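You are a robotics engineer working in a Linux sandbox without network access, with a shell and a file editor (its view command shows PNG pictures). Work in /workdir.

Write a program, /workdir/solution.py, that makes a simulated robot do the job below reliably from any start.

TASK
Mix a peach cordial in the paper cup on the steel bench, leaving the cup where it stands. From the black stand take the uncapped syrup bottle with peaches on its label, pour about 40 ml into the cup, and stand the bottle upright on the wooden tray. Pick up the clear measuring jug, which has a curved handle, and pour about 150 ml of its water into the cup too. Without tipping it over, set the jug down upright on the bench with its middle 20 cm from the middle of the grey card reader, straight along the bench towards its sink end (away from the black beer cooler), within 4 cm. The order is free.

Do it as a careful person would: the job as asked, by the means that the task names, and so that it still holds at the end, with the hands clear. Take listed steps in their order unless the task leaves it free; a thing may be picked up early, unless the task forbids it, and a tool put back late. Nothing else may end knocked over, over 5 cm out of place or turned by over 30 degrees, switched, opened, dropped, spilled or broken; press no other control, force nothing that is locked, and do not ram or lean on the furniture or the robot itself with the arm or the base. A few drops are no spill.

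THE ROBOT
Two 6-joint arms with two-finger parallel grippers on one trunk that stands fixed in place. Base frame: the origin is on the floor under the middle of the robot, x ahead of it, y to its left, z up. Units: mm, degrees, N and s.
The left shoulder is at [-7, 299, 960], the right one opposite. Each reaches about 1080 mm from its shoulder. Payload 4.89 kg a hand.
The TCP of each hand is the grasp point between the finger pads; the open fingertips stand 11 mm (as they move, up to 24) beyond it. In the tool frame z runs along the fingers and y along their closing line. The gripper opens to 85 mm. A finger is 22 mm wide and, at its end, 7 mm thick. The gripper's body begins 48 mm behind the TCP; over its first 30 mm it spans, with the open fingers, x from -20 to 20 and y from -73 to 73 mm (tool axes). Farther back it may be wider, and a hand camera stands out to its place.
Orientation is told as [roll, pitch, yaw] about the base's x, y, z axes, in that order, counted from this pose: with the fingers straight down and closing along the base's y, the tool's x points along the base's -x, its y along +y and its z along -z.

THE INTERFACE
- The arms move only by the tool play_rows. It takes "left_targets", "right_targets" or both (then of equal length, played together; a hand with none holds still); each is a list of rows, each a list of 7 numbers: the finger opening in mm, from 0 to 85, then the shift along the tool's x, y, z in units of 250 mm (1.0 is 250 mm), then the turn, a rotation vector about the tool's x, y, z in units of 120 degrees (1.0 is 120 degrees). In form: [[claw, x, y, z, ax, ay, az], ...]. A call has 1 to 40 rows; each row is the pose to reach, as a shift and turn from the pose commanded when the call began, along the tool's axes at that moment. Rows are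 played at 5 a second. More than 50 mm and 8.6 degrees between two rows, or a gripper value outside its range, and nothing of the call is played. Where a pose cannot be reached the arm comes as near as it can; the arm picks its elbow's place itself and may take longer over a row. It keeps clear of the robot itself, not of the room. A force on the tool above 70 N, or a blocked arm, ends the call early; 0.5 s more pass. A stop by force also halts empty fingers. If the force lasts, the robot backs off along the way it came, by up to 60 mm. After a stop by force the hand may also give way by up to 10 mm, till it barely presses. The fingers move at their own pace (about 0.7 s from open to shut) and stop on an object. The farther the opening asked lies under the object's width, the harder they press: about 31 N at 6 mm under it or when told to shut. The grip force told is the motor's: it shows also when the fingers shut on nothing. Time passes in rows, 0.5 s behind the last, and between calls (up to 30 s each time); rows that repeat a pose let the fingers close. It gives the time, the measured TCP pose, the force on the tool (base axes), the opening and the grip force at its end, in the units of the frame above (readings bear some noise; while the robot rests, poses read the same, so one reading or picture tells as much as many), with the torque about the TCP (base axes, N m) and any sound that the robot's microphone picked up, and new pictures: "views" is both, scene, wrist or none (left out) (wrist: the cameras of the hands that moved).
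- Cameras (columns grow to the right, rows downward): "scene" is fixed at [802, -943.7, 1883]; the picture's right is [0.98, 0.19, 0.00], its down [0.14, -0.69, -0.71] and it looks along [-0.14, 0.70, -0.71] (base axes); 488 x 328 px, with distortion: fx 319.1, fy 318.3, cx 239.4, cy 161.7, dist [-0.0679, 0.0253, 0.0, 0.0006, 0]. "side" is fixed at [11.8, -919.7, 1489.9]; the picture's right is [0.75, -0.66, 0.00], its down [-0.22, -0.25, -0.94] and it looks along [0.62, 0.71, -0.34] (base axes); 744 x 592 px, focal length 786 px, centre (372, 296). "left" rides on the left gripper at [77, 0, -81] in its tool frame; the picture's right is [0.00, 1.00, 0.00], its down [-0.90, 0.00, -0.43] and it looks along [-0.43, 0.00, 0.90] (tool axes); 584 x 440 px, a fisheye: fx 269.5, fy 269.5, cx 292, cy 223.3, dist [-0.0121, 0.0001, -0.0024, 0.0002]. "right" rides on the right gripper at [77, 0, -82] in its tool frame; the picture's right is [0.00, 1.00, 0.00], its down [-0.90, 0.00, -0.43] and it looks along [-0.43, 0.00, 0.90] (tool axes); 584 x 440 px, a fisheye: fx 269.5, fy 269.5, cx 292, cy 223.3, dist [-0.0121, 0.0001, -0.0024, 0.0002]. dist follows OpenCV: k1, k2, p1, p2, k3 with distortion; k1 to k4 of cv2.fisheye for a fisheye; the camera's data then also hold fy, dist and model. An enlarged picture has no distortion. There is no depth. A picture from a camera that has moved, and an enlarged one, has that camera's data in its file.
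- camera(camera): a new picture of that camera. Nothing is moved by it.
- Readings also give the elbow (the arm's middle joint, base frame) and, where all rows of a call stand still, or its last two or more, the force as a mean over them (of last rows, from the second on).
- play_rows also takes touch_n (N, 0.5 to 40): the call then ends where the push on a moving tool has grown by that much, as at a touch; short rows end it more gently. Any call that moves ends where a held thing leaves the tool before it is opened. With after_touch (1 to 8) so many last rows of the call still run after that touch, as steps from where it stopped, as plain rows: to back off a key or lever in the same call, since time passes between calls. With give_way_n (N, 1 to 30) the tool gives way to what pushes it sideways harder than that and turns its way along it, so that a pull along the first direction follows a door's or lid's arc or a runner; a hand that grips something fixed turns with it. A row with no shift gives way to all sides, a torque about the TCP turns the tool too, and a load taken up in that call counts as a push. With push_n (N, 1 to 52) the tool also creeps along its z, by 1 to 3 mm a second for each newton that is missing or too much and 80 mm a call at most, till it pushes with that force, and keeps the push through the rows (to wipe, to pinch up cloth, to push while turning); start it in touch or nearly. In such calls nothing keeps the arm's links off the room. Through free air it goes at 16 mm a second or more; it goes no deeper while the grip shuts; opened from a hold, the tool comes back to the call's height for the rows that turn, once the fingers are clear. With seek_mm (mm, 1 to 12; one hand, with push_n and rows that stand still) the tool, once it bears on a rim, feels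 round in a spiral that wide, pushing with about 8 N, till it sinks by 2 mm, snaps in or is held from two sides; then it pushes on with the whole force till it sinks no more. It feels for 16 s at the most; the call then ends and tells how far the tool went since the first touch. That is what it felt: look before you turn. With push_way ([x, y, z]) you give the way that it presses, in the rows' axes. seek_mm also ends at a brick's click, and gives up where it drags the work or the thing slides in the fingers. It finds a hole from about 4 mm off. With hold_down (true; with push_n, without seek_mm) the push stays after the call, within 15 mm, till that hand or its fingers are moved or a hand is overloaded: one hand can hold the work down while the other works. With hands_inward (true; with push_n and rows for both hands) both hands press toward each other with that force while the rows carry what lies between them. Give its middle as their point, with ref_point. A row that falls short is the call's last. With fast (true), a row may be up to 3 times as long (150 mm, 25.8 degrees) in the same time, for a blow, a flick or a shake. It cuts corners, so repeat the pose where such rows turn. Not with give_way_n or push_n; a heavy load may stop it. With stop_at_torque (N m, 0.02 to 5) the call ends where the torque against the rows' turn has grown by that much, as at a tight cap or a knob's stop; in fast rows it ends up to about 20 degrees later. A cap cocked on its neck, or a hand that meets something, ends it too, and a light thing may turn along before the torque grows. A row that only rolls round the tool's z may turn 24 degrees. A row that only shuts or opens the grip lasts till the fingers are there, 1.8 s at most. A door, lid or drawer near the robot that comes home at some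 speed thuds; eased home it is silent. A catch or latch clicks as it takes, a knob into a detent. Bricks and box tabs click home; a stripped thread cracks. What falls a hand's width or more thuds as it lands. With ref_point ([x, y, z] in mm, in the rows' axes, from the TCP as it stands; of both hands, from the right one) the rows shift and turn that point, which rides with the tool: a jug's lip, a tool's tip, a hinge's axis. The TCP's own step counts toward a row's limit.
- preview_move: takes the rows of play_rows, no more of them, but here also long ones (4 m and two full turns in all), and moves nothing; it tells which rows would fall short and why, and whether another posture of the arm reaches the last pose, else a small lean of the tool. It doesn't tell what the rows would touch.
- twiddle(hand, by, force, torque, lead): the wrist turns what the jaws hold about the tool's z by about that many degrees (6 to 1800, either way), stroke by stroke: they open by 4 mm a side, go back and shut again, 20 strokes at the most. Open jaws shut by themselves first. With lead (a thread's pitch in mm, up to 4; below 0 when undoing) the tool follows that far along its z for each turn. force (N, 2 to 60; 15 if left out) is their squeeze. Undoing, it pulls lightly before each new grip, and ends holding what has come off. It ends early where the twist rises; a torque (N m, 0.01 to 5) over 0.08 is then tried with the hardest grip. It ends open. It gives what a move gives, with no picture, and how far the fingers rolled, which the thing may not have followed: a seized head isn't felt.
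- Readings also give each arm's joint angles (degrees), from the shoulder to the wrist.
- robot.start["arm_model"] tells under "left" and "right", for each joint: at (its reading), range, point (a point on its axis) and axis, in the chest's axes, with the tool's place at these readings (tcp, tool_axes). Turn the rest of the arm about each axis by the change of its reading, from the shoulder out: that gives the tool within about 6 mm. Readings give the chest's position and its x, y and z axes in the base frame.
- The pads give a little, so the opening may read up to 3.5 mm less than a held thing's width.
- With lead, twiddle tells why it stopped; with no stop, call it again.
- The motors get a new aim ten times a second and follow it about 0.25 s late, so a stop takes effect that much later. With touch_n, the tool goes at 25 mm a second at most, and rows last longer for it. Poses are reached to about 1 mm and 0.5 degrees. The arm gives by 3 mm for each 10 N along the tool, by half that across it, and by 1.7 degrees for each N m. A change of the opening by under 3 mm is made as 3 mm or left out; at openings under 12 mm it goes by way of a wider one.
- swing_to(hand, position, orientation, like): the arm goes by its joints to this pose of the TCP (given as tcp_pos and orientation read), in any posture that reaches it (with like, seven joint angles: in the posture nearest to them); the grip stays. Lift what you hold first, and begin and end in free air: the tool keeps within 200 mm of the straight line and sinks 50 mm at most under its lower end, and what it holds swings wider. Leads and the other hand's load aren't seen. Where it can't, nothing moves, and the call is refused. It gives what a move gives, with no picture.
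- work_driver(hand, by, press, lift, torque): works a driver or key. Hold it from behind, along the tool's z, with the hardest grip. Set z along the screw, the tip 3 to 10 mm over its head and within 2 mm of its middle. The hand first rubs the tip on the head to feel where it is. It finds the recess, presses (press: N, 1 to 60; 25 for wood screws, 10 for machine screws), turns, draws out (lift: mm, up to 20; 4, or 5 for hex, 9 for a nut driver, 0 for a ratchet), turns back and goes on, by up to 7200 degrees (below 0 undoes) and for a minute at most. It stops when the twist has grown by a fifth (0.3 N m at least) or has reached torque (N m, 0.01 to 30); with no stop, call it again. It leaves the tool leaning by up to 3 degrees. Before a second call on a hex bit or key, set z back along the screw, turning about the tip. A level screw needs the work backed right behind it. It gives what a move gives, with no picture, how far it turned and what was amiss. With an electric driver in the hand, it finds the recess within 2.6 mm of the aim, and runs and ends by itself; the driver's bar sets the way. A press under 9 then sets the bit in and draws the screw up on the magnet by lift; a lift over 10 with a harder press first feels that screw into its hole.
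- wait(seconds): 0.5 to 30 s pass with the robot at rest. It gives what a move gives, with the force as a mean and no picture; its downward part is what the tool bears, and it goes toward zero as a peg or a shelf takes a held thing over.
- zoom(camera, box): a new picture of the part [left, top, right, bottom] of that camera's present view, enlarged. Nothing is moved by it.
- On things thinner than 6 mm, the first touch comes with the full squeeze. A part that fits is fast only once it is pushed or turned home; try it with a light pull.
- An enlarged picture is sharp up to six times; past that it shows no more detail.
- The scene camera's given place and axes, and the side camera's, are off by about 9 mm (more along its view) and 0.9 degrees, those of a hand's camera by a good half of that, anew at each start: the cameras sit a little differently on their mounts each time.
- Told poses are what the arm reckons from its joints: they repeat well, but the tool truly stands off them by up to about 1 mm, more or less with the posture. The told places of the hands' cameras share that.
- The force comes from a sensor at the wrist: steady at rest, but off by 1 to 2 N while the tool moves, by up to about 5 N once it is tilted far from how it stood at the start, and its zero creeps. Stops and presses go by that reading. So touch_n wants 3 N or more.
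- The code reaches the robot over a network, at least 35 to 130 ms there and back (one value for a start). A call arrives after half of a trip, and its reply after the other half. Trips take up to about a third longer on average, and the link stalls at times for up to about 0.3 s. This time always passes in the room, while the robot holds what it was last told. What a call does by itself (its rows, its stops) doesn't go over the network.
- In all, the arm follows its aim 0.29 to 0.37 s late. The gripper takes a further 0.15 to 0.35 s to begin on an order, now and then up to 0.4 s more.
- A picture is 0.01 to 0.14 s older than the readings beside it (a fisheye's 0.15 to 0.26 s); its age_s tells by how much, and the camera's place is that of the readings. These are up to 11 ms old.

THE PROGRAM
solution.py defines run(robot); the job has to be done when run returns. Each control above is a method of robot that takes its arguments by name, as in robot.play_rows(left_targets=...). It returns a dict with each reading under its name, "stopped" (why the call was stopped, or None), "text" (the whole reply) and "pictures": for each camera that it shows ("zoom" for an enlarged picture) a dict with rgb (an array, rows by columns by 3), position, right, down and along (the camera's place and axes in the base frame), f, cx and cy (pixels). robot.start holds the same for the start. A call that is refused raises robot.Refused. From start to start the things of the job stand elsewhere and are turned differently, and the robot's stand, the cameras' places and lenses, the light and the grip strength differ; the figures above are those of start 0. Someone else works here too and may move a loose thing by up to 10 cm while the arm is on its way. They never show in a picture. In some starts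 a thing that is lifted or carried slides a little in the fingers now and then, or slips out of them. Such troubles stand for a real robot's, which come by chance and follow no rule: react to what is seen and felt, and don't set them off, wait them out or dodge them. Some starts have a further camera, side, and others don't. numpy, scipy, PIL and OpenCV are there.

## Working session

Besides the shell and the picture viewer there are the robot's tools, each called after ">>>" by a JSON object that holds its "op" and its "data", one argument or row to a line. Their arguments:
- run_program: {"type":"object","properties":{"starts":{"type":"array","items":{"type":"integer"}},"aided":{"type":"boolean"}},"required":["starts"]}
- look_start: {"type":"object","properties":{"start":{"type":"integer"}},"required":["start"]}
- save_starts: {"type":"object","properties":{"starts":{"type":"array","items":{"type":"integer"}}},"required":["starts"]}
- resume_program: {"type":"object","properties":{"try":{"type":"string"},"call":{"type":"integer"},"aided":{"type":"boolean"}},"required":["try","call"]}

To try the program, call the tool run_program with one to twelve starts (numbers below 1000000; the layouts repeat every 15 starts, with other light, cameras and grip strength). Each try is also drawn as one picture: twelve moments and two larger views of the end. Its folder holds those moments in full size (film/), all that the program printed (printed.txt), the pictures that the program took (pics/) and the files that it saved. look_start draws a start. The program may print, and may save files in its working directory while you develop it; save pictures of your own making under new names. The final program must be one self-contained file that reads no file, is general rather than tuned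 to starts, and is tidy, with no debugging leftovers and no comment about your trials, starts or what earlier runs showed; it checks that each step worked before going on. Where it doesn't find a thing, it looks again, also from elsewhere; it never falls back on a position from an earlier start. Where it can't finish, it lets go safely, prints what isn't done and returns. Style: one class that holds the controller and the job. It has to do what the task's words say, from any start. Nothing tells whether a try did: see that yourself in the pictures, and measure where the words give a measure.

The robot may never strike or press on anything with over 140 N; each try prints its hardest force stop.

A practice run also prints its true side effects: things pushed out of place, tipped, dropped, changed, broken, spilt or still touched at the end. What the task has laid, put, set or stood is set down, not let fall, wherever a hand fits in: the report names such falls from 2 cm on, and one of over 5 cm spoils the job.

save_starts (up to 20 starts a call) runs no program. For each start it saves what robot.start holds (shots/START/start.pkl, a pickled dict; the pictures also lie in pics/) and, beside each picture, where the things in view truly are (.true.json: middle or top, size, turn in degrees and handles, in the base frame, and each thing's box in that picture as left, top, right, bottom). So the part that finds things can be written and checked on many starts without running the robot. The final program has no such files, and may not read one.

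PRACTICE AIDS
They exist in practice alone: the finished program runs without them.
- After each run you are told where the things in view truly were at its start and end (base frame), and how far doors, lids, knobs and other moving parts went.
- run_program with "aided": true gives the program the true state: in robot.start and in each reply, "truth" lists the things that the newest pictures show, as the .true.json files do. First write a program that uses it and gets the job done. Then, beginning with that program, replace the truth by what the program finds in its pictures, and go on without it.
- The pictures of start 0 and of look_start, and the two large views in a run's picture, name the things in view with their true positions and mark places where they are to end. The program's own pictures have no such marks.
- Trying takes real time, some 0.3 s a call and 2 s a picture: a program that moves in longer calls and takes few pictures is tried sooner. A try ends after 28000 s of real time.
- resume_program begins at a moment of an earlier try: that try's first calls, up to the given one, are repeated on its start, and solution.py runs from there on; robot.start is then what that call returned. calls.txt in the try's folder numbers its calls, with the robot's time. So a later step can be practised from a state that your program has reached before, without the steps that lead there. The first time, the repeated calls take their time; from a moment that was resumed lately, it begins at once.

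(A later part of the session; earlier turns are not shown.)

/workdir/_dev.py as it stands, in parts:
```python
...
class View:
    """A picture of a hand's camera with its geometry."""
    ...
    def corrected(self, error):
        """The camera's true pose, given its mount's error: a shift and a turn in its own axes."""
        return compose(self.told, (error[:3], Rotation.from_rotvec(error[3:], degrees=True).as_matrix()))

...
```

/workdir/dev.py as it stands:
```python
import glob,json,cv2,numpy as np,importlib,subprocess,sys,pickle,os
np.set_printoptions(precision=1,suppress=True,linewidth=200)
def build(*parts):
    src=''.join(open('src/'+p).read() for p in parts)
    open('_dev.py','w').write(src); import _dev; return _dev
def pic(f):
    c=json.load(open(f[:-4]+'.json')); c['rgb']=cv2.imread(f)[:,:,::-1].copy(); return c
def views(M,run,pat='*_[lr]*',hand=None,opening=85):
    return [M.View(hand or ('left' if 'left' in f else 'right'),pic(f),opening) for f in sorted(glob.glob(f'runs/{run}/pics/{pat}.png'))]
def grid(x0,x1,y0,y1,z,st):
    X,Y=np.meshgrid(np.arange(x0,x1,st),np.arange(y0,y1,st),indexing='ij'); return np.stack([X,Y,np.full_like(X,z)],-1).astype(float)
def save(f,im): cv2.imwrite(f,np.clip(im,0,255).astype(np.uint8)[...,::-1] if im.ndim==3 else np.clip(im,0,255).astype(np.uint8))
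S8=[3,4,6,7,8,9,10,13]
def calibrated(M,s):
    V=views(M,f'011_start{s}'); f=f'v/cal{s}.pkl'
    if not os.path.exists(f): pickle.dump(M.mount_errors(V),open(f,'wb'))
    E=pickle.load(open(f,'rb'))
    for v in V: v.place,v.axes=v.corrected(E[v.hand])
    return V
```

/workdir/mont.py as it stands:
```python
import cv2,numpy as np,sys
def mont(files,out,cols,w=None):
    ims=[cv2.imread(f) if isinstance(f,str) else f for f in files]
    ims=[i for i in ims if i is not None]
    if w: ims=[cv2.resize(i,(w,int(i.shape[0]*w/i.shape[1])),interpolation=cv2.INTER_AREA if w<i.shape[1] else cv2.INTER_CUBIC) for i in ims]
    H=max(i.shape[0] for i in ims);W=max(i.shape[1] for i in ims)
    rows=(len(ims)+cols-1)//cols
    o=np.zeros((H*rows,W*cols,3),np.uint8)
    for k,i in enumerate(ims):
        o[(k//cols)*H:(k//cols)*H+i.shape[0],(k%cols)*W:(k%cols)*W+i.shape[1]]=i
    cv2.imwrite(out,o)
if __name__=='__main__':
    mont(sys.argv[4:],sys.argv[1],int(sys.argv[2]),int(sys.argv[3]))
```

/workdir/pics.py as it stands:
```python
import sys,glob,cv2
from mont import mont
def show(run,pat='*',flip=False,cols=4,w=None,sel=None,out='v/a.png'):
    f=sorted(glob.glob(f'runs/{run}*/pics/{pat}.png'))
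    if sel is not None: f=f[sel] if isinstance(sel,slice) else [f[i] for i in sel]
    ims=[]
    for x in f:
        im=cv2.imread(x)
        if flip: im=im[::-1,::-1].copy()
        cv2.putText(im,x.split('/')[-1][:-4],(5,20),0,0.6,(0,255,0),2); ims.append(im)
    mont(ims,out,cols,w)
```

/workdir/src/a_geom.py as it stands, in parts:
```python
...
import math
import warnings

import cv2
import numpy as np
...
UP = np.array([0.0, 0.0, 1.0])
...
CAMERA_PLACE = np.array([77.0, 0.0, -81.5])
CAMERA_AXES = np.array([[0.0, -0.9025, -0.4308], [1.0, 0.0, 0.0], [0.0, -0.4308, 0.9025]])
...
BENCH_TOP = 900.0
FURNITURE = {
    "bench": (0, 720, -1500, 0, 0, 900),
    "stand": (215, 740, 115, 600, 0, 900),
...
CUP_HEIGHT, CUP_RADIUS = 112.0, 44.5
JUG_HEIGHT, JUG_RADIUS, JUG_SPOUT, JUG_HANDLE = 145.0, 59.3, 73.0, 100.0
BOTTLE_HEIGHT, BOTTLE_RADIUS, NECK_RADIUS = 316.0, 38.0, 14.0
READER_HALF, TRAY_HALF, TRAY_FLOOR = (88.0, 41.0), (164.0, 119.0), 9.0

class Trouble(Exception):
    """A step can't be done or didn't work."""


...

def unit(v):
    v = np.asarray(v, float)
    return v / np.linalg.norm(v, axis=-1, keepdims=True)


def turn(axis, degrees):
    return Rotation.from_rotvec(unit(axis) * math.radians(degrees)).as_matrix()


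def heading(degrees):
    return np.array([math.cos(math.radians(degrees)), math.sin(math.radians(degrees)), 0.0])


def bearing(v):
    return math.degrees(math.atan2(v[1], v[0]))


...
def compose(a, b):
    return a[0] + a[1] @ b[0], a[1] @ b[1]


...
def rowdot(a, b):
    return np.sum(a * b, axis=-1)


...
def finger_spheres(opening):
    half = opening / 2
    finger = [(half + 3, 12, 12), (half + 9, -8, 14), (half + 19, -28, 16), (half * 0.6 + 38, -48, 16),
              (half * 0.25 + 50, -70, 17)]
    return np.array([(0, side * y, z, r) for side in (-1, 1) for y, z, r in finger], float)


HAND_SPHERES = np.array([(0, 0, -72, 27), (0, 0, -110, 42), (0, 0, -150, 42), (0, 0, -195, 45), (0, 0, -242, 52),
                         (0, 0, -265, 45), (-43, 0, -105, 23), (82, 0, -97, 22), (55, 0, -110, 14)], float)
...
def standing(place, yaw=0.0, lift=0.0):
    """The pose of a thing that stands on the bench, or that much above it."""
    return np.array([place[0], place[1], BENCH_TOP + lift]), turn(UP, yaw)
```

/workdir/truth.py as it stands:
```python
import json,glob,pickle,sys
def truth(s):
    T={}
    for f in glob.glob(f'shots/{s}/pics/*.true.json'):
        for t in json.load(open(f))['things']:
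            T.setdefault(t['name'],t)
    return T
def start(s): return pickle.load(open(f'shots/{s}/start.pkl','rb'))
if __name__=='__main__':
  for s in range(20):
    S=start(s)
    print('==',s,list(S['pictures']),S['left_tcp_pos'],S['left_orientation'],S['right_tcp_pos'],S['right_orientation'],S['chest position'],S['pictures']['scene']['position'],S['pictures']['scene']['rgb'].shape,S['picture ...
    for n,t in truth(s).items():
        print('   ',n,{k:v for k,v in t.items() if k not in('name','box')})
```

View /workdir/v/a.png

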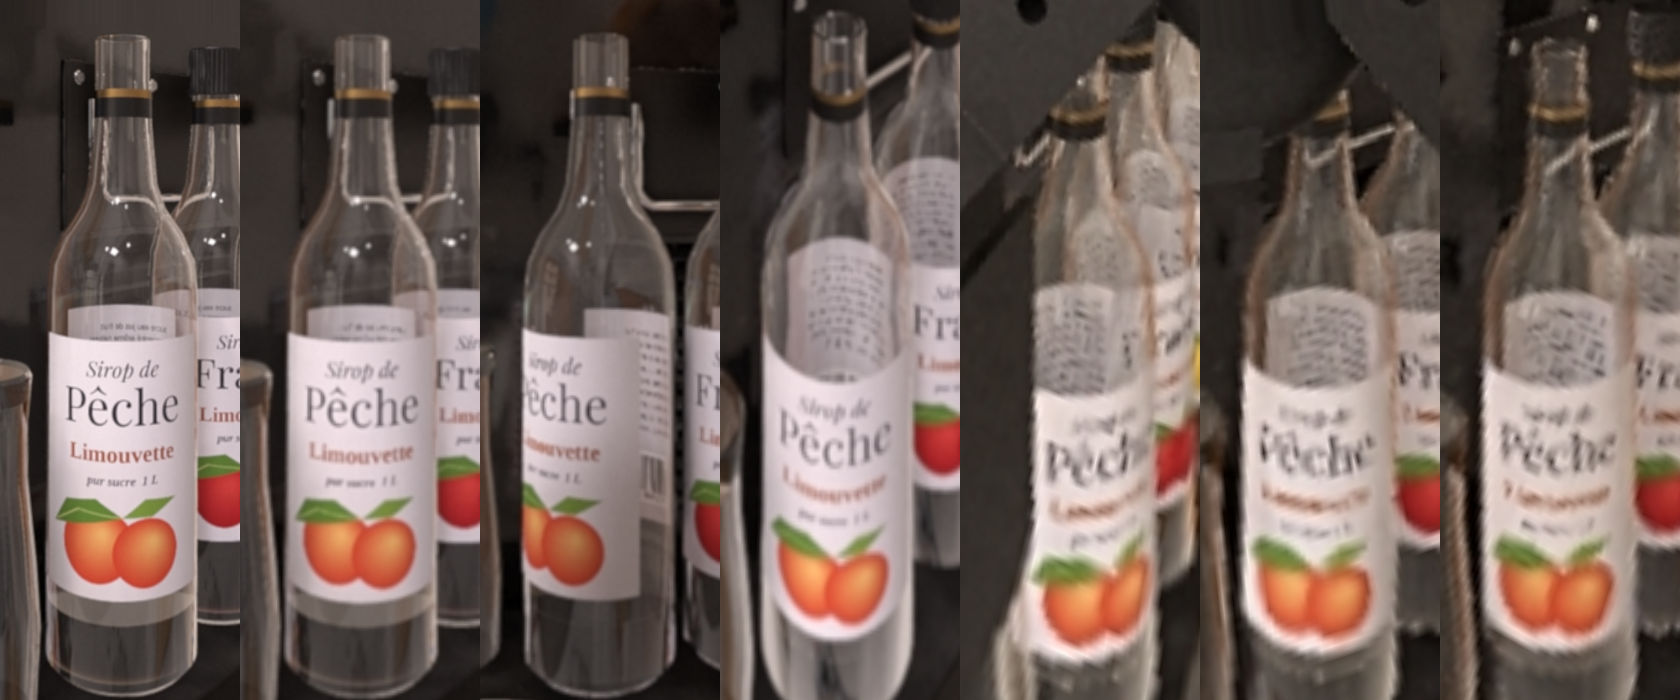

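```bash
cd /workdir; cat > src/b_view.py <<'E'


# ---- Pictures

def make_view(hand, picture, opening):
    """A picture of a hand's camera with its geometry, and a mask of where the fingers leave it clear."""
    axes = np.column_stack([picture["right"], picture["down"], picture["along"]]).astype(float)
    view = SimpleNamespace(hand=hand, rgb=np.ascontiguousarray(picture["rgb"]),
                           pose=(np.array(picture["position"], float), axes),
                           focal=np.array([picture["f"], picture.get("fy", picture["f"])], float),
                           centre=np.array([picture["cx"], picture["cy"]], float) - 0.5,
                           fisheye=picture["dist"] if picture.get("model") == "fisheye" else None)
    rows, columns = view.rgb.shape[:2]
    rays = own_rays(view, np.stack(np.meshgrid(np.arange(0, columns, 4), np.arange(0, rows, 4)), -1) + 1.5)
    knuckles = [(12, side * (opening / 4 + 14), -50, 21) for side in (-1, 1)]
    fingers = np.vstack([finger_spheres(opening), knuckles, HAND_SPHERES[:1]])
    centres = (fingers[:, :3] - CAMERA_PLACE) @ CAMERA_AXES
    hidden = (np.linalg.norm(np.cross(rays[:, :, None], centres), axis=-1) < fingers[:, 3] + 1).any(axis=-1)
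    hidden |= rays[..., 2] < math.cos(math.radians(60))
    view.clear = cv2.resize(np.uint8(~hidden), (columns, rows), interpolation=cv2.INTER_NEAREST)
    view.clear[[0, 1, -2, -1]] = view.clear[:, [0, 1, -2, -1]] = 0
    logs = np.log(np.float32(view.rgb) + 12)
    view.light = logs.mean(axis=2)
    view.tint = cv2.GaussianBlur(logs[..., :2] - logs[..., 1:], (0, 0), 0.7)
    return view


def nudged(pose, change):
    """The pose after a shift and a turn (a rotation vector) in its own axes."""
    return compose(pose, (change[:3], Rotation.from_rotvec(change[3:], degrees=True).as_matrix()))


def correct_view(view, mount_error, cast):
    view.pose = nudged(view.pose, mount_error)
    view.tint = view.tint - np.float32(cast)
    return view


def lens_bend(view, angle):
    return 1 + sum(k * angle ** (2 * i + 2) for i, k in enumerate(view.fisheye))


def own_rays(view, at):
    flat = (at - view.centre) / view.focal
    if view.fisheye is None:
        return unit(np.concatenate([flat, np.ones_like(flat[..., :1])], -1))
    seen = angle = np.linalg.norm(flat, axis=-1, keepdims=True) + 1e-9
    for _ in range(5):
        angle = seen / lens_bend(view, angle)
    return np.concatenate([flat / seen * np.sin(angle), np.cos(angle)], -1)


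def pixels(view, points):
    own = (points - view.pose[0]) @ view.pose[1]
    if view.fisheye is None:
        return own[..., :2] / np.maximum(own[..., 2:], 1e-3) * view.focal + view.centre
    aside = np.linalg.norm(own[..., :2], axis=-1, keepdims=True) + 1e-9
    angle = np.minimum(np.arctan2(aside, own[..., 2:]), 1.5)
    return own[..., :2] / aside * angle * lens_bend(view, angle) * view.focal + view.centre


def sample(view, image, points):
    """The image's values at a two-dimensional array of points; NaN where these are out of sight."""
    at = np.clip(pixels(view, points), -1e4, 1e4).astype(np.float32)
    values = cv2.remap(np.float32(image), at, None, cv2.INTER_LINEAR)
    values[cv2.remap(view.clear, at, None, cv2.INTER_NEAREST) == 0] = np.nan
    return values


def level_grid(box, z, step):
    """Points on the level z within the box (x0, x1, y0, y1)."""
    x, y = np.meshgrid(np.arange(box[0], box[1], step), np.arange(box[2], box[3], step), indexing="ij")
    return np.stack([x, y, np.full(x.shape, z)], -1).astype(float)


def box_around(place, reach):
    return place[0] - reach, place[0] + reach, place[1] - reach, place[1] + reach


def mean_of_seen(values, axis=0, least=0.0):
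    """The mean without the NaNs, pulled towards zero where fewer than least values are there."""
    seen = np.isfinite(values).sum(axis=axis)
    return np.nansum(values, axis=axis) / np.maximum(seen, max(least, 1e-9))


def mosaic(views, images, grid):
    """What the views agree on at the points of the grid."""
    with warnings.catch_warnings():
        warnings.simplefilter("ignore")
        return np.nanmedian([sample(view, image, grid) for view, image in zip(views, images)], axis=0)


def moved(image, by):
    """The image as read that many cells further on."""
    matrix = np.float32([[1, 0, by[1]], [0, 1, by[0]]])
    return cv2.warpAffine(image, matrix, image.shape[1::-1], flags=cv2.INTER_LINEAR | cv2.WARP_INVERSE_MAP,
                          borderValue=math.nan)


def peak(scores):
    return np.unravel_index(np.argmax(np.nan_to_num(scores, nan=-1e9)), scores.shape)


def mount_errors(views):
    """How each hand's camera sits off its told pose, from marks that several views share."""
    sift = cv2.SIFT_create(1500, contrastThreshold=0.015)
    marks = []
    for view in views:
        points, looks = sift.detectAndCompute(cv2.cvtColor(view.rgb, cv2.COLOR_RGB2GRAY),
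                                              cv2.erode(view.clear, np.ones((9, 9), np.uint8)))
        marks.append((own_rays(view, np.array([point.pt for point in points]) - 0.25), looks))
    pairs = []
    for a, b in itertools.combinations(range(len(views)), 2):
        matches = cv2.BFMatcher().knnMatch(marks[a][1], marks[b][1], k=2)
        good = np.array([(m.queryIdx, m.trainIdx) for m, second in matches if m.distance < 0.75 * second.distance])
        if len(good) and np.linalg.norm(views[a].pose[0] - views[b].pose[0]) > 40:
            pairs.append((a, b, marks[a][0][good[:, 0]], marks[b][0][good[:, 1]]))

    def misses(errors):
        """For each pair of rays, the angles by which they miss each other and the bench top."""
        poses = [nudged(view.pose, errors[:6] if view.hand == "left" else errors[6:]) for view in views]
        angles, heights = [], []
        for a, b, from_a, from_b in pairs:
            p, q, between = from_a @ poses[a][1].T, from_b @ poses[b][1].T, poses[b][0] - poses[a][0]
            across = np.cross(p, q)
            angles.append(across @ between / np.sqrt(np.sum(np.cross(between, p) ** 2 + np.cross(between, q) ** 2, 1)))
            far = rowdot(np.cross(between, q), across) / rowdot(across, across)
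            heights.append((poses[a][0][2] + far * p[:, 2] - BENCH_TOP) / np.abs(far) * np.linalg.norm(across, axis=1))
        return np.degrees(np.concatenate(angles)), np.degrees(np.concatenate(heights))

    def residuals(errors):
        angles, heights = misses(errors)
        return np.r_[softened(np.r_[angles[near], heights[on_bench] / 1.5] / scale), errors / spread]

    errors, spread = np.zeros(12), np.tile([3.5, 3.5, 3.5, 0.4, 0.4, 0.4], 2)
    for scale in (0.8, 0.3, 0.15, 0.1):
        angles, heights = misses(errors)
        near = np.abs(angles) < 4 * scale
        on_bench = near & (np.abs(heights) < 2 * scale) & (scale < 0.2)
        errors = least_squares(residuals, errors, x_scale=spread, max_nfev=25).x
    return {"left": errors[:6], "right": errors[6:]}


def softened(residuals):
    """Residuals that give wild ones little say in a least squares fit."""
    return np.sign(residuals) * np.sqrt(np.log1p(residuals ** 2))
E
cat > src/b_find.py <<'E'


# ---- Finding things. Each finder gives a pose and a score from 0 to 1 for how well the pictures bear it out.

def find_bench(views):
    """The room's frame, from the bench's front edge and the edge at its cooler end."""
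    step = 3.0
    grid = level_grid((0, 1400, -900, 750), BENCH_TOP, step)
    light = mosaic(views, [view.light for view in views], grid).astype(np.float32)
    rises = [np.tanh((moved(light, way) - moved(light, -way)) / 0.12) for way in (np.array([1, 0]), np.array([0, -1]))]
    best = (None, -1.0)
    for yaw in np.arange(-12, 12.1, 0.5):
        matrix = cv2.getRotationMatrix2D((300, 140), -yaw, 1)
        front, end = (cv2.warpAffine(np.nan_to_num(rise), matrix, rise.shape[::-1]) for rise in rises)
        front = cv2.blur(front, (270, 1), anchor=(269, 0), borderType=cv2.BORDER_CONSTANT)
        end = cv2.blur(end, (1, 200), anchor=(0, 0), borderType=cv2.BORDER_CONSTANT)
        scores = (front + end) / 2
        scores[:78] = scores[230:] = scores[:, :270] = 0
        row, column = peak(scores)
        if scores[row, column] > best[1]:
            at = cv2.invertAffineTransform(matrix) @ [column, row, 1]
            corner = grid[0, 0] * [1, 1, 0] + step * np.array([at[1], at[0], 0])
            best = (corner, turn(UP, yaw)), scores[row, column]
    return best


def dark_line(inside, on, outside):
    return np.minimum(inside, outside) - on


def bright_rim(inside, on, outside):
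    return np.abs(inside - outside)


def find_ring(views, box, z, radius, contrast):
    """The middle of the circle on the level z along which the views show the most contrast."""
    step, pad = 2.0, math.ceil(radius / 2) + 3
    grid = level_grid(np.array(box) + np.array([-1, 1, -1, 1]) * pad * step, z, step)
    rows, columns = np.array(grid.shape[:2]) - 2 * pad
    total, count = np.zeros((rows, columns)), np.zeros((rows, columns))
    for view in views:
        blur = max(0.5, 0.8 * view.focal[0] / (view.pose[0][2] - z))
        light = sample(view, cv2.GaussianBlur(view.light, (0, 0), blur), grid)
        for angle in range(0, 360, 10):
            cells = [np.rint(pad + (radius + out) / step * heading(angle)[:2]).astype(int) for out in (-4, 0, 4)]
            votes = np.tanh(contrast(*(light[i:i + rows, j:j + columns] for i, j in cells)) / 0.12)
            total += np.nan_to_num(np.maximum(votes, -0.2))
            count += np.isfinite(votes)
    scores = total / np.maximum(count, 30 if len(views) < 3 else 90)
    row, column = peak(scores)
    return grid[row + pad, column + pad]


def fit_outline(views, pose, outline, spread, contrast, reaches):
    """Moves the pose, about as far as spread allows, till its outline (points, outward ways) lies on the pictures'."""
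    points, ways = outline
    free = np.flatnonzero(spread)
    change = np.zeros(6)

    def residuals(values):
        change[free] = values
        place, axes = nudged(pose, change)
        misses = [rowdot(pixels(view, place + points[keep] @ axes.T) - found, normals)
                  for view, keep, found, normals in sightings]
        return np.r_[softened(np.concatenate(misses) / max(reach / 3, 0.5)), values / np.array(spread)[free]]

    for reach in reaches:
        place, axes = nudged(pose, change)
        sightings = [trace(view, place + points @ axes.T, ways @ axes.T, axes[:, 2], contrast, reach) for view in views]
        if sum(keep.sum() for _, keep, _, _ in sightings) < 10:
            return pose, 0.0
        fit = least_squares(residuals, change[free], x_scale=np.array(spread)[free])
        residuals(fit.x)
    return nudged(pose, change), np.sum(np.abs(fit.fun[:-len(free)]) < 1.1) / len(points) / len(views)


def trace(view, points, ways, up, contrast, reach):
    """Where the view shows a line or edge near the points: which of them, the pixels (in mm) and the normals."""
    at = pixels(view, points)
    along = unit(pixels(view, points + 0.1 * np.cross(up, ways)) - at)
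    normals = along[:, ::-1] * [1, -1]
    per_mm = view.focal[0] / np.linalg.norm(points - view.pose[0], axis=1, keepdims=True)
    offsets = np.arange(-reach, reach + 0.01, 0.1)
    light = np.where(view.clear, cv2.GaussianBlur(view.light, (0, 0), 0.8), np.nan).astype(np.float32)
    width = np.maximum(1.0, 2.0 / per_mm) * (2.2 if contrast is dark_line else 0.6)
    strips = [cv2.remap(light, np.float32(at[:, None] + ((offsets + side * width) * per_mm)[..., None] * normals[:, None]),
                        None, cv2.INTER_LINEAR, borderValue=math.nan) for side in (-1, 0, 1)]
    strength = np.nan_to_num(contrast(*strips))
    keep = strength.max(axis=1) > 0.04
    found = at + offsets[strength.argmax(axis=1), None] * per_mm * normals
    return view, keep, found[keep], (normals / per_mm)[keep]


def jug_rim():
    angles = np.r_[np.arange(-40, 40, 2.5), np.arange(40, 320, 4)]
    radii = JUG_RIM + 12 * np.exp(-(angles / 17) ** 2)
    points = np.array([-radius * heading(angle) + (JUG_HEIGHT - 1) * UP for angle, radius in zip(angles, radii)])
    return points, unit(np.cross(np.roll(points, -1, 0) - np.roll(points, 1, 0), UP))


def cup_rim():
    ways = np.array([heading(angle) for angle in range(0, 360, 4)])
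    return CUP_RADIUS * ways + (CUP_HEIGHT - 1.5) * UP, ways


def find_cup(views, box):
    middle = find_ring(views, box, BENCH_TOP + CUP_HEIGHT - 1.5, CUP_RADIUS, bright_rim)
    return fit_outline(views, standing(middle), cup_rim(), [5, 5, 0, 0, 0, 0], bright_rim, (3, 2))


def find_jug(views, box):
    middle = find_ring(views, box, BENCH_TOP + JUG_HEIGHT - 1, JUG_RIM, dark_line)
    points, ways = jug_rim()
    spout = np.hypot(points[:, 0], points[:, 1]) > JUG_RIM + 3
    yaws = np.arange(0, 360, 2)
    strips = [np.array([(points + out * ways)[spout] @ turn(UP, yaw).T for yaw in yaws]) + standing(middle)[0]
              for out in (-3.5, 0, 3.5)]
    votes = [np.tanh(dark_line(*(sample(view, view.light, strip) for strip in strips)) / 0.12) for view in views]
    shown = ndimage.uniform_filter1d(mean_of_seen(np.hstack(votes), 1, spout.sum()), 3, mode="wrap")
    pose, score = fit_outline(views, standing(middle, yaws[shown.argmax()]), (points, ways), [5, 5, 0, 0, 0, 5],
                              dark_line, (4, 2))
    return pose, score * (shown.max() > 0.12)


def find_reader(views, box):
    """The card reader, by its red and green keys and its dark display."""
    step = 2.0
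    grid = level_grid(np.array(box) + [-130, 130, -130, 130], BENCH_TOP + 26, step)
    tint = mosaic(views, [view.tint for view in views], grid).astype(np.float32)
    red, green = (np.tanh(cv2.blur(sign * tint[..., 0], (3, 3)) / size) for sign, size in ((1, 0.5), (-1, 0.2)))
    light = mosaic(views, [view.light for view in views], grid + 18 * UP).astype(np.float32)
    dark = np.tanh((cv2.blur(np.nan_to_num(light, nan=np.nanmedian(light)), (45, 45)) - cv2.blur(light, (3, 3))) / 0.4)
    best = (None, -1.0)
    for yaw in range(0, 360, 2):
        def at(image, x, y):
            return moved(image, turn(UP, yaw) @ [x, y, 0] / step)
        keys = np.minimum(at(red, -74, 16.5), at(green, -74, -16.5))
        if np.nanmax(keys) > 0.2:
            display = np.mean([at(dark, x, y) for x in (-8, 26) for y in (-25, 0, 25)], axis=0)
            scores = (keys + (at(red, -74, 16.5) + at(green, -74, -16.5)) / 2 + display) / 3 * (keys > 0.2)
            best = max(best, (standing(grid[peak(scores)], yaw), np.nanmax(scores)), key=lambda found: found[1])
    return best


def find_tray(views, box):
    """The tray, as the box whose outline covers the wood colour in all views."""
    wood = [np.float32((view.tint[..., 0] > 0.1) & (view.tint[..., 1] > 0.3)) for view in views]
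    grid = level_grid(np.array(box) + [-200, 200, -200, 200], BENCH_TOP + 30, 4.0)
    found = np.uint8(mean_of_seen(np.array([sample(view, image, grid) for view, image in zip(views, wood)])) > 0.65)
    found = cv2.morphologyEx(cv2.morphologyEx(found, cv2.MORPH_CLOSE, np.ones((5, 5))), cv2.MORPH_OPEN, np.ones((15, 15)))
    _, labels, stats, _ = cv2.connectedComponentsWithStats(found)
    if len(stats) < 2:
        return None, 0.0
    middle = grid[labels == 1 + stats[1:, cv2.CC_STAT_AREA].argmax()].mean(axis=0)
    x, y = TRAY_HALF
    corners = np.array([(a * x, b * y, z) for a in np.linspace(-1, 1, 5) for b in (-1, 1) for z in (0, 50)]
                       + [(a * x, b * y / 2, 75) for a in (-1, 1) for b in (-1, 1)])
    weights = [np.where(view.clear, 2 * image - 1, 0) for view, image in zip(views, wood)]

    def cover(values):
        place, axes = standing(values[:2], values[2])
        total = area = 0
        for view, weight in zip(views, weights):
            hull = cv2.convexHull(np.int32(np.clip(pixels(view, place + corners @ axes.T), -3e3, 3e3) * 8))
            inside = cv2.fillConvexPoly(np.zeros_like(view.clear), hull, 1, shift=3) * view.clear
            total, area = total + weight[inside > 0].sum(), area + np.count_nonzero(inside)
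        return total, total / max(area, 1)

    start = np.array(max(([*middle[:2], yaw] for yaw in range(0, 180, 15)), key=lambda values: cover(values)[0]))
    fit = minimize(lambda values: -cover(values)[0], start, method="Nelder-Mead",
                   options={"initial_simplex": start + np.vstack([np.zeros(3), np.diag([-30, 30, 8])]),
                            "xatol": 1, "fatol": 1e9})
    return standing(fit.x[:2], fit.x[2]), cover(fit.x)[1]


def find_peaches(views, box):
    """The spot of a label that has the colour of peaches."""
    grid = level_grid(box, BENCH_TOP + 68, 3.0)
    colours = [sample(view, np.clip((view.tint.min(axis=2) - 0.25) / 0.25, 0, 1), grid) for view in views]
    scores = cv2.GaussianBlur(mean_of_seen(np.array(colours), least=min(2, len(views))), (0, 0), 3)
    return grid[peak(scores)], scores.max()


def neck_scores(view, places, axis):
    """How much it looks as if a bottle along the axis had its neck's gold stripe around each of the places."""
    front = view.pose[0] - places
    front = unit(front - np.outer(front @ axis, axis))
    aside = np.cross(axis, front)
    gold = np.minimum(view.tint[..., 0] * 2, view.tint[..., 1])

    def read(image, marks):
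        marks = np.array([(NECK_RADIUS * math.sqrt(max(1 - (y / NECK_RADIUS) ** 2, 0)), y, z) for y, z in marks])
        return sample(view, image, places[:, None] + marks[:, :1] * front[:, None] + marks[:, 1:2] * aside[:, None]
                      + marks[:, 2:] * axis)

    across = (-12.5, -10, -5, 0, 5, 10, 12.5)
    stripe, over, band = ([(y, z) for y in across] for z in (0, 4.5, -6.5))
    beside = read(gold, [(-16.5, 0), (16.5, 0)])
    coloured = np.tanh((read(gold, stripe) - (read(gold, over) + read(gold, band)) / 2) / 0.3).mean(axis=1)
    lighter = np.tanh((read(view.light, stripe) - read(view.light, band)) / 0.5).mean(axis=1)
    ends = np.tanh((read(gold, stripe)[:, [0, -1]] - beside) / 0.3).mean(axis=1)
    return np.nan_to_num(0.5 * coloured + 0.3 * lighter + 0.2 * ends)


def find_neck(view, pose, reach):
    """Moves a bottle's pose along the level to where the view shows its neck."""
    stripe = pose[0] + STRIPE_HEIGHT * pose[1][:, 2]
    for size, step in ((reach, 1.5), (6, 0.4)):
        places = level_grid(box_around(stripe, size), stripe[2], step).reshape(-1, 3)
        scores = np.concatenate([neck_scores(view, part, pose[1][:, 2]) for part in np.array_split(places, 8)])
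        stripe = places[scores.argmax()]
    return (stripe - STRIPE_HEIGHT * pose[1][:, 2], pose[1]), scores.max()
E
python - <<'E'
s=open('/workdir/src/a_geom.py').read()
s=s.replace('import warnings\n','import warnings\nfrom types import SimpleNamespace\n')
s=s.replace('JUG_HEIGHT, JUG_RADIUS, JUG_SPOUT, JUG_HANDLE = 145.0, 59.3, 73.0, 100.0','JUG_HEIGHT, JUG_RADIUS, JUG_RIM, JUG_SPOUT, JUG_HANDLE = 145.0, 59.5, 58.5, 71.0, 94.5')
s=s.replace('BOTTLE_HEIGHT, BOTTLE_RADIUS, NECK_RADIUS = 316.0, 38.0, 14.0','BOTTLE_HEIGHT, BOTTLE_RADIUS, NECK_RADIUS, STRIPE_HEIGHT = 316.0, 38.0, 14.5, 290.5')
a=s.index('class Trouble'); b=s.index('def unit(')
s=s[:a]+s[b:]
open('/workdir/src/a_geom.py','w').write(s)
s=open('/workdir/dev.py').read()
s=s.replace("M.View(","M.make_view(").replace("    for v in V: v.place,v.axes=v.corrected(E[v.hand])\n","    C={h:np.median(np.vstack([v.tint[v.clear>0] for v in V if v.hand==h]),0) for h in E}\n    for v in V: M.correct_view(v,E[v.hand],C[v.hand])\n")
open('/workdir/dev.py','w').write(s)
E
cat > t2.py <<'E'
from dev import *
import time
from truth import truth
M=build('a_geom.py','b_view.py','b_find.py')
f=lambda r,t=None:('none' if r[0] is None else f"{(r[0][0][:2]-(0 if t is None else np.array(t[:2]))).round(1).tolist()} {M.bearing(r[0][1][:,0]):.1f} s{r[1]:.2f}")
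for s in S8:
    V=calibrated(M,s); T=truth(s); b=T['steel work bench']['top']; ts=[time.time()]
    room=M.find_bench(V); ts.append(time.time()); x,y=room[0][0][:2]; box=(x+30,x+660,y-950,y-30)
    cup=M.find_cup(V,box); ts.append(time.time()); jug=M.find_jug(V,box); ts.append(time.time()); rd=M.find_reader(V,box); ts.append(time.time()); tr=M.find_tray(V,box); ts.append(time.time())
    p,ps=M.find_peaches(V,(x+200,x+680,y+80,y+260)); j=T['measuring jug']; B=T['peach syrup bottle']['centre']
    print(s,'room',f(room,[b[0]-340,b[1]+730]),'| cup',f(cup,T['paper cup']['centre']),'| jug',f(jug,np.array(j['centre'])-13.5*M.heading(j['yaw'])),j['yaw'],'| reader',f(rd),'| tray',f(tr,T['serving tray']['top']),T['serving tray']['yaw'],'| peach',(p-B)[:2],round(ps,2),np.diff(ts))
    print('     neck',[f(M.find_neck(v,M.standing(B),40),B) for v in V[2:6]])
E
python t2.py
```

```text
3 room [-19.0, 15.0] 0.0 s0.94 | cup [2.0, -0.2] 0.0 s0.40 | jug [-0.3, -1.8] 86.9 s0.41 87.0 | reader [671.0, -53.0] 0.0 s0.74 | tray [-5.2, 4.6] 93.6 s0.90 94.0 | peach [-20. -24.] 0.2 [0.6 0.5 0.5 2.3 0.2]
     neck ['[-46.0, -46.0] 0.0 s0.00', '[-46.0, -46.0] 0.0 s0.00', '[-46.0, -46.0] 0.0 s0.00', '[-5.5, -6.2] 0.0 s0.44']
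4 room [-19.0, 17.0] 0.0 s0.86 | cup [2.9, -0.4] 0.0 s0.33 | jug [0.5, -0.4] 93.2 s0.31 94.0 | reader [941.0, 27.0] -2.0 s0.67 | tray [-4.9, 5.5] 89.9 s0.92 -90.0 | peach [-17. -25.] 0.18 [0.5 0.5 0.5 2.  0.2]
     neck ['[-46.0, -46.0] 0.0 s0.00', '[-46.0, -46.0] 0.0 s0.00', '[-46.0, -42.4] 0.0 s0.00', '[-4.4, -7.0] 0.0 s0.39']
6 room [-19.0, 19.0] 0.0 s0.90 | cup [3.1, 1.4] 0.0 s0.39 | jug [0.7, 1.7] -121.1 s0.59 -120.0 | reader [693.0, -11.0] 0.0 s0.67 | tray [-2.7, 0.2] 9.8 s0.92 -170.0 | peach [-20. -23.] 0.18 [0.5 0.5 0.5 2.2 0.2]
     neck ['[-46.0, -46.0] 0.0 s0.00', '[-46.0, -46.0] 0.0 s0.00', '[-3.3, -1.4] 0.0 s0.47', '[-13.3, 6.9] 0.0 s0.19']
7 room [-22.0, 19.0] 0.0 s0.91 | cup [1.5, 1.6] 0.0 s0.41 | jug [0.9, 1.2] -171.7 s0.00 -174.0 | reader [820.0, 7.0] -2.0 s0.68 | tray [-5.8, 6.9] 90.0 s0.94 -90.0 | peach [-23. -23.] 0.19 [0.5 0.5 0.5 2.3 0.2]
     neck ['[-46.0, -46.0] 0.0 s0.00', '[-46.0, -46.0] 0.0 s0.00', '[-5.1, -2.5] 0.0 s0.46', '[-15.7, 3.8] 0.0 s0.22']
8 room [-20.0, 17.0] 0.0 s0.96 | cup [2.0, -0.4] 0.0 s0.38 | jug [-0.6, -0.9] 93.9 s0.00 95.0 | reader [598.0, 165.0] -2.0 s0.60 | tray [-4.3, 5.7] 86.4 s0.90 87.0 | peach [-21. -22.] 0.15 [0.5 0.5 0.5 2.1 0.2]
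     neck ['[-46.0, -46.0] 0.0 s0.00', '[-46.0, -46.0] 0.0 s0.00', '[5.7, -46.0] 0.0 s0.06', '[-5.9, -10.8] 0.0 s0.44']
9 room [-22.0, 17.0] 0.0 s0.94 | cup [2.1, 2.8] 0.0 s0.44 | jug [0.4, 2.4] -82.7 s0.41 -82.0 | reader [734.0, 47.0] -2.0 s0.74 | tray [-2.1, 5.0] 167.2 s0.80 -11.0 | peach [-20. -22.] 0.19 [0.5 0.4 0.5 2.  0.2]
     neck ['[-46.0, -46.0] 0.0 s0.00', '[-46.0, -46.0] 0.0 s0.00', '[-3.1, -45.2] 0.0 s0.08', '[-4.4, -6.3] 0.0 s0.44']
10 room [-19.0, 18.0] 0.0 s0.99 | cup [2.5, 0.3] 0.0 s0.38 | jug [1.4, -0.7] 97.6 s0.34 98.0 | reader [675.0, 142.0] 0.0 s0.75 | tray [-3.3, 5.5] 89.2 s0.93 -91.0 | peach [-20. -24.] 0.16 [0.4 0.4 0.5 1.9 0.2]
     neck ['[-46.0, -46.0] 0.0 s0.00', '[-46.0, -46.0] 0.0 s0.00', '[-46.0, -46.0] 0.0 s0.00', '[-3.3, -4.0] 0.0 s0.44']
13 room [-19.0, 18.0] 0.0 s0.86 | cup [2.1, 1.8] 0.0 s0.39 | jug [0.3, 2.0] -89.7 s0.40 -89.0 | reader [759.0, 158.0] -2.0 s0.63 | tray [-3.5, 1.5] 95.0 s0.87 96.0 | peach [-20. -21.] 0.23 [0.5 0.4 0.5 2.1 0.2]
     neck ['[-46.0, -46.0] 0.0 s0.00', '[-46.0, -46.0] 0.0 s0.00', '[-46.0, -46.0] 0.0 s0.00', '[-4.8, -5.9] 0.0 s0.35']
```

```bash
cd /workdir; cat > t3.py <<'E'
from dev import *
from truth import truth
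M=build('a_geom.py','b_view.py','b_find.py')
ims=[]
for s,(x,y) in ((3,(678,-51)),(8,(605,171)),(10,(680,145))):
    V=calibrated(M,s)
    for z in (926,940):
        G=M.level_grid((x-110,x+110,y-60,y+60),z,0.5)
        im=np.nan_to_num(M.mosaic(V,[v.rgb for v in V],G)); im[::40,:,1]=200; im[:,120,1]=200; im[220]=255; ims.append(im[::-1,::-1])
save('v/a.png',np.hstack(ims))
for s in S8:
    V=calibrated(M,s); B=np.array(truth(s)['peach syrup bottle']['centre'])
    out=[]
    for dx in (0,85,170):
        P=np.array([[[B[0]+dx-26,B[1]-28,966.]]]); G=P+M.level_grid((-6,7,-6,7),0,3)
        out.append(np.round(np.nanmedian(M.sample(V[5],V[5].tint,G).reshape(-1,2),0),2).tolist())
    G=M.level_grid((B[0]-36,B[0]-16,B[1]-38,B[1]-18),968,3)
    print(s,[round(a,2) for o in out for a in o],[round(float(np.mean(M.sample(v,v.tint.min(2),G))),2) for v in V])
E
python t3.py 2>&1 | grep -v -i warn
```

```text
3 [0.63, 0.3, 1.15, -0.12, 0.17, 1.03] [nan, 0.28, nan, 0.29, 0.29, 0.3, 0.29, 0.28, nan, 0.29]
4 [0.61, 0.32, 1.04, -0.04, 0.19, 0.99] [nan, 0.24, 0.26, 0.27, 0.24, 0.29, 0.26, 0.26, nan, 0.27]
6 [0.61, 0.3, 1.09, -0.08, 0.17, 1.05] [nan, nan, 0.24, 0.27, 0.2, 0.27, 0.26, 0.26, nan, 0.28]
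7 [0.56, 0.32, 1.07, -0.06, 0.17, 1.09] [nan, nan, 0.24, 0.28, 0.24, 0.3, 0.29, 0.29, nan, 0.3]
8 [0.58, 0.33, 1.07, -0.06, 0.14, 1.03] [nan, 0.24, nan, 0.25, 0.17, 0.29, 0.26, 0.27, nan, 0.27]
9 [0.61, 0.33, 1.09, -0.07, 0.17, 1.11] [nan, nan, 0.25, 0.28, 0.22, 0.31, 0.25, 0.26, nan, 0.27]
10 [0.57, 0.28, 1.06, -0.1, 0.15, 1.02] [0.22, 0.26, 0.19, 0.22, 0.15, 0.24, 0.25, nan, nan, nan]
13 [0.55, 0.31, 1.04, -0.08, 0.17, 0.98] [nan, 0.3, nan, 0.28, 0.27, 0.28, 0.29, 0.29, nan, 0.3]
```

View /workdir/v/a.png

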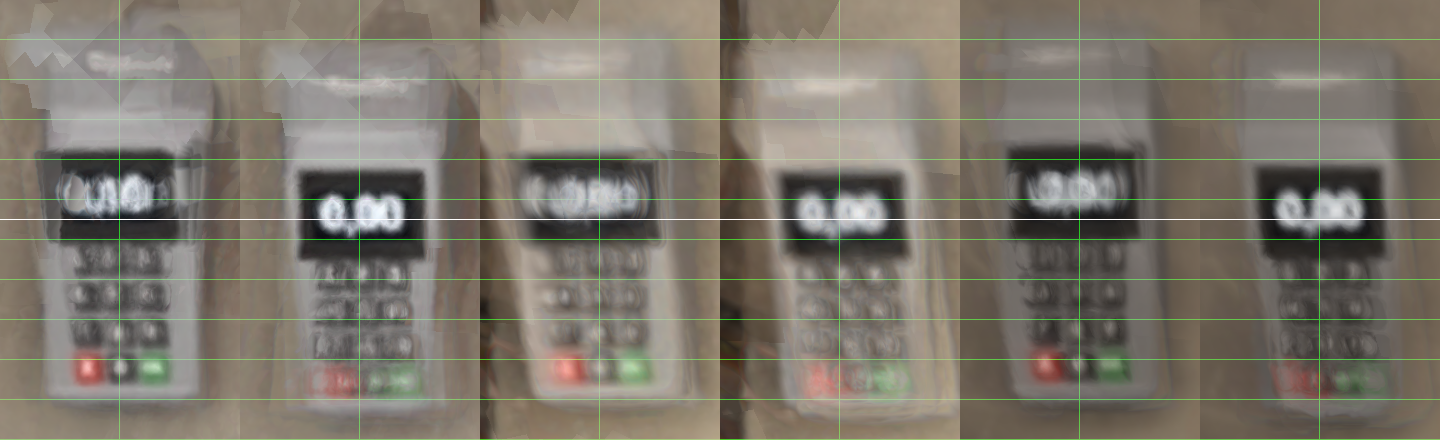

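```bash
cd /workdir; python - <<'E'
s=open('src/b_find.py').read()
old=s[s.index('    light = mosaic(views, [view.light for view in views], grid + 18'):s.index('def find_tray')]
new='''    light = mosaic(views, [view.light for view in views], grid + 14 * UP).astype(np.float32)
    frame = [((x, side * 27), (x, side * 36)) for x in (-14, 3, 19) for side in (-1, 1)]
    frame += [((19, y), (30, y)) for y in (-20, 0, 20)]
    best = (None, 0.0)
    for yaw in range(0, 360, 2):
        def at(image, x, y):
            return moved(image, turn(UP, yaw) @ [x, y, 0] / step)
        keys = np.nan_to_num([at(red, -74, 16), at(green, -74, -16)])
        if keys.min(axis=0).max() > 0.2:
            display = np.mean([np.tanh((at(light, *outside) - at(light, *inside)) / 0.6) for inside, outside in frame], 0)
            scores = np.nan_to_num(keys.sum(axis=0) + display) / 3 * (keys.min(axis=0) > 0.2)
            best = max(best, (standing(grid[peak(scores)], yaw), scores.max()), key=lambda found: found[1])
    return best


'''
s=s.replace(old,new)
s=s.replace("np.clip((view.tint.min(axis=2) - 0.25) / 0.25, 0, 1)","np.clip(((view.tint - [0.32, 0.08]) / [0.15, 0.12]).min(axis=2), 0, 1)")
open('src/b_find.py','w').write(s)
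s=open('src/a_geom.py').read()
import re
a=s.index('FURNITURE = {'); b=s.index('TRUNK =')
F=eval(s[a+12:b])
out='FURNITURE = {\n'
for n,x in F.items():
    if n!='bench': x=(x[0]+20,x[1]+20,x[2]-20,x[3]-20,x[4],x[5])
    out+=f'    "{n}": {x},\n'
s=s[:a]+out+'}\n'+s[b:]
s=s.replace('14.5, 290.5','14.5, 288.0')
open('src/a_geom.py','w').write(s)
from pics import show
show('008','*_zoom',cols=6,w=320,sel=[0,12,13,14,15,16,17,18,20,22,26,-1])
E
sed -i 's/b\[0\]-340,b\[1\]+730/b[0]-360,b[1]+750/; s/-13.5\*M/-14.7*M/; s/for v in V\[2:6\]/for v in V[5:6]+V[9:]/' t2.py; python t2.py | paste - - | sed 's/| tray.*| peach/| peach/; s/ 0.0 s/ s/g' | cut -c1-260
```

```text
3 room [1.0, -5.0] s0.94 | cup [2.0, -0.2] s0.40 | jug [-0.3, -0.6] 86.9 s0.41 87.0 | reader [675.0, -53.0] s0.85 | peach [-26. -27.] 0.7 [0.6 0.5 0.5 4.2 0.2]	     neck ['[-0.6, -0.2] s0.44', '[-46.0, -46.0] s0.00']
4 room [1.0, -3.0] s0.86 | cup [2.9, -0.4] s0.33 | jug [0.4, 0.8] 93.2 s0.31 94.0 | reader [949.0, 29.0] s0.77 | peach [-26. -28.] 0.67 [0.5 0.5 0.5 3.8 0.2]	     neck ['[0.1, -2.9] s0.39', '[-46.0, -46.0] s0.00']
6 room [1.0, -1.0] s0.90 | cup [3.1, 1.4] s0.39 | jug [0.1, 0.7] -121.1 s0.59 -120.0 | reader [697.0, -11.0] s0.77 | peach [-26. -26.] 0.66 [0.5 0.5 0.5 3.7 0.2]	     neck ['[-8.5, 10.6] s0.20', '[32.0, -7.0] s0.03']
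7 room [-2.0, -1.0] s0.91 | cup [1.5, 1.6] s0.41 | jug [-0.3, 1.1] -171.7 s0.00 -174.0 | reader [826.0, 9.0] 2.0 s0.78 | peach [-29. -26.] 0.61 [0.5 0.5 0.5 4.1 0.2]	     neck ['[-10.7, 8.0] s0.22', '[24.9, -38.8] s0.03']
8 room [0.0, -3.0] s0.96 | cup [2.0, -0.4] s0.38 | jug [-0.7, 0.3] 93.9 s0.00 95.0 | reader [604.0, 169.0] 2.0 s0.77 | peach [-27. -25.] 0.54 [0.5 0.5 0.5 4.  0.2]	     neck ['[-1.0, -5.9] s0.44', '[-46.0, -46.0] s0.00']
9 room [-2.0, -3.0] s0.94 | cup [2.1, 2.8] s0.44 | jug [0.5, 1.2] -82.7 s0.41 -82.0 | reader [738.0, 49.0] s0.84 | peach [-26. -25.] 0.64 [0.6 0.5 0.6 4.4 0.2]	     neck ['[0.8, -1.8] s0.44', '[-46.0, -46.0] s0.00']
10 room [1.0, -2.0] s0.99 | cup [2.5, 0.3] s0.38 | jug [1.2, 0.5] 97.6 s0.34 98.0 | reader [679.0, 144.0] 2.0 s0.83 | peach [-23. -24.] 0.61 [0.5 0.5 0.5 3.6 0.2]	     neck ['[-0.3, 1.2] s0.45', '[-46.0, -46.0] s0.00']
13 room [1.0, -2.0] s0.86 | cup [2.1, 1.8] s0.39 | jug [0.3, 0.8] -89.7 s0.40 -89.0 | reader [765.0, 160.0] s0.76 | peach [-29. -24.] 0.72 [0.5 0.5 0.5 4.1 0.2]	     neck ['[0.1, -0.7] s0.35', '[-46.0, -46.0] s0.00']
```

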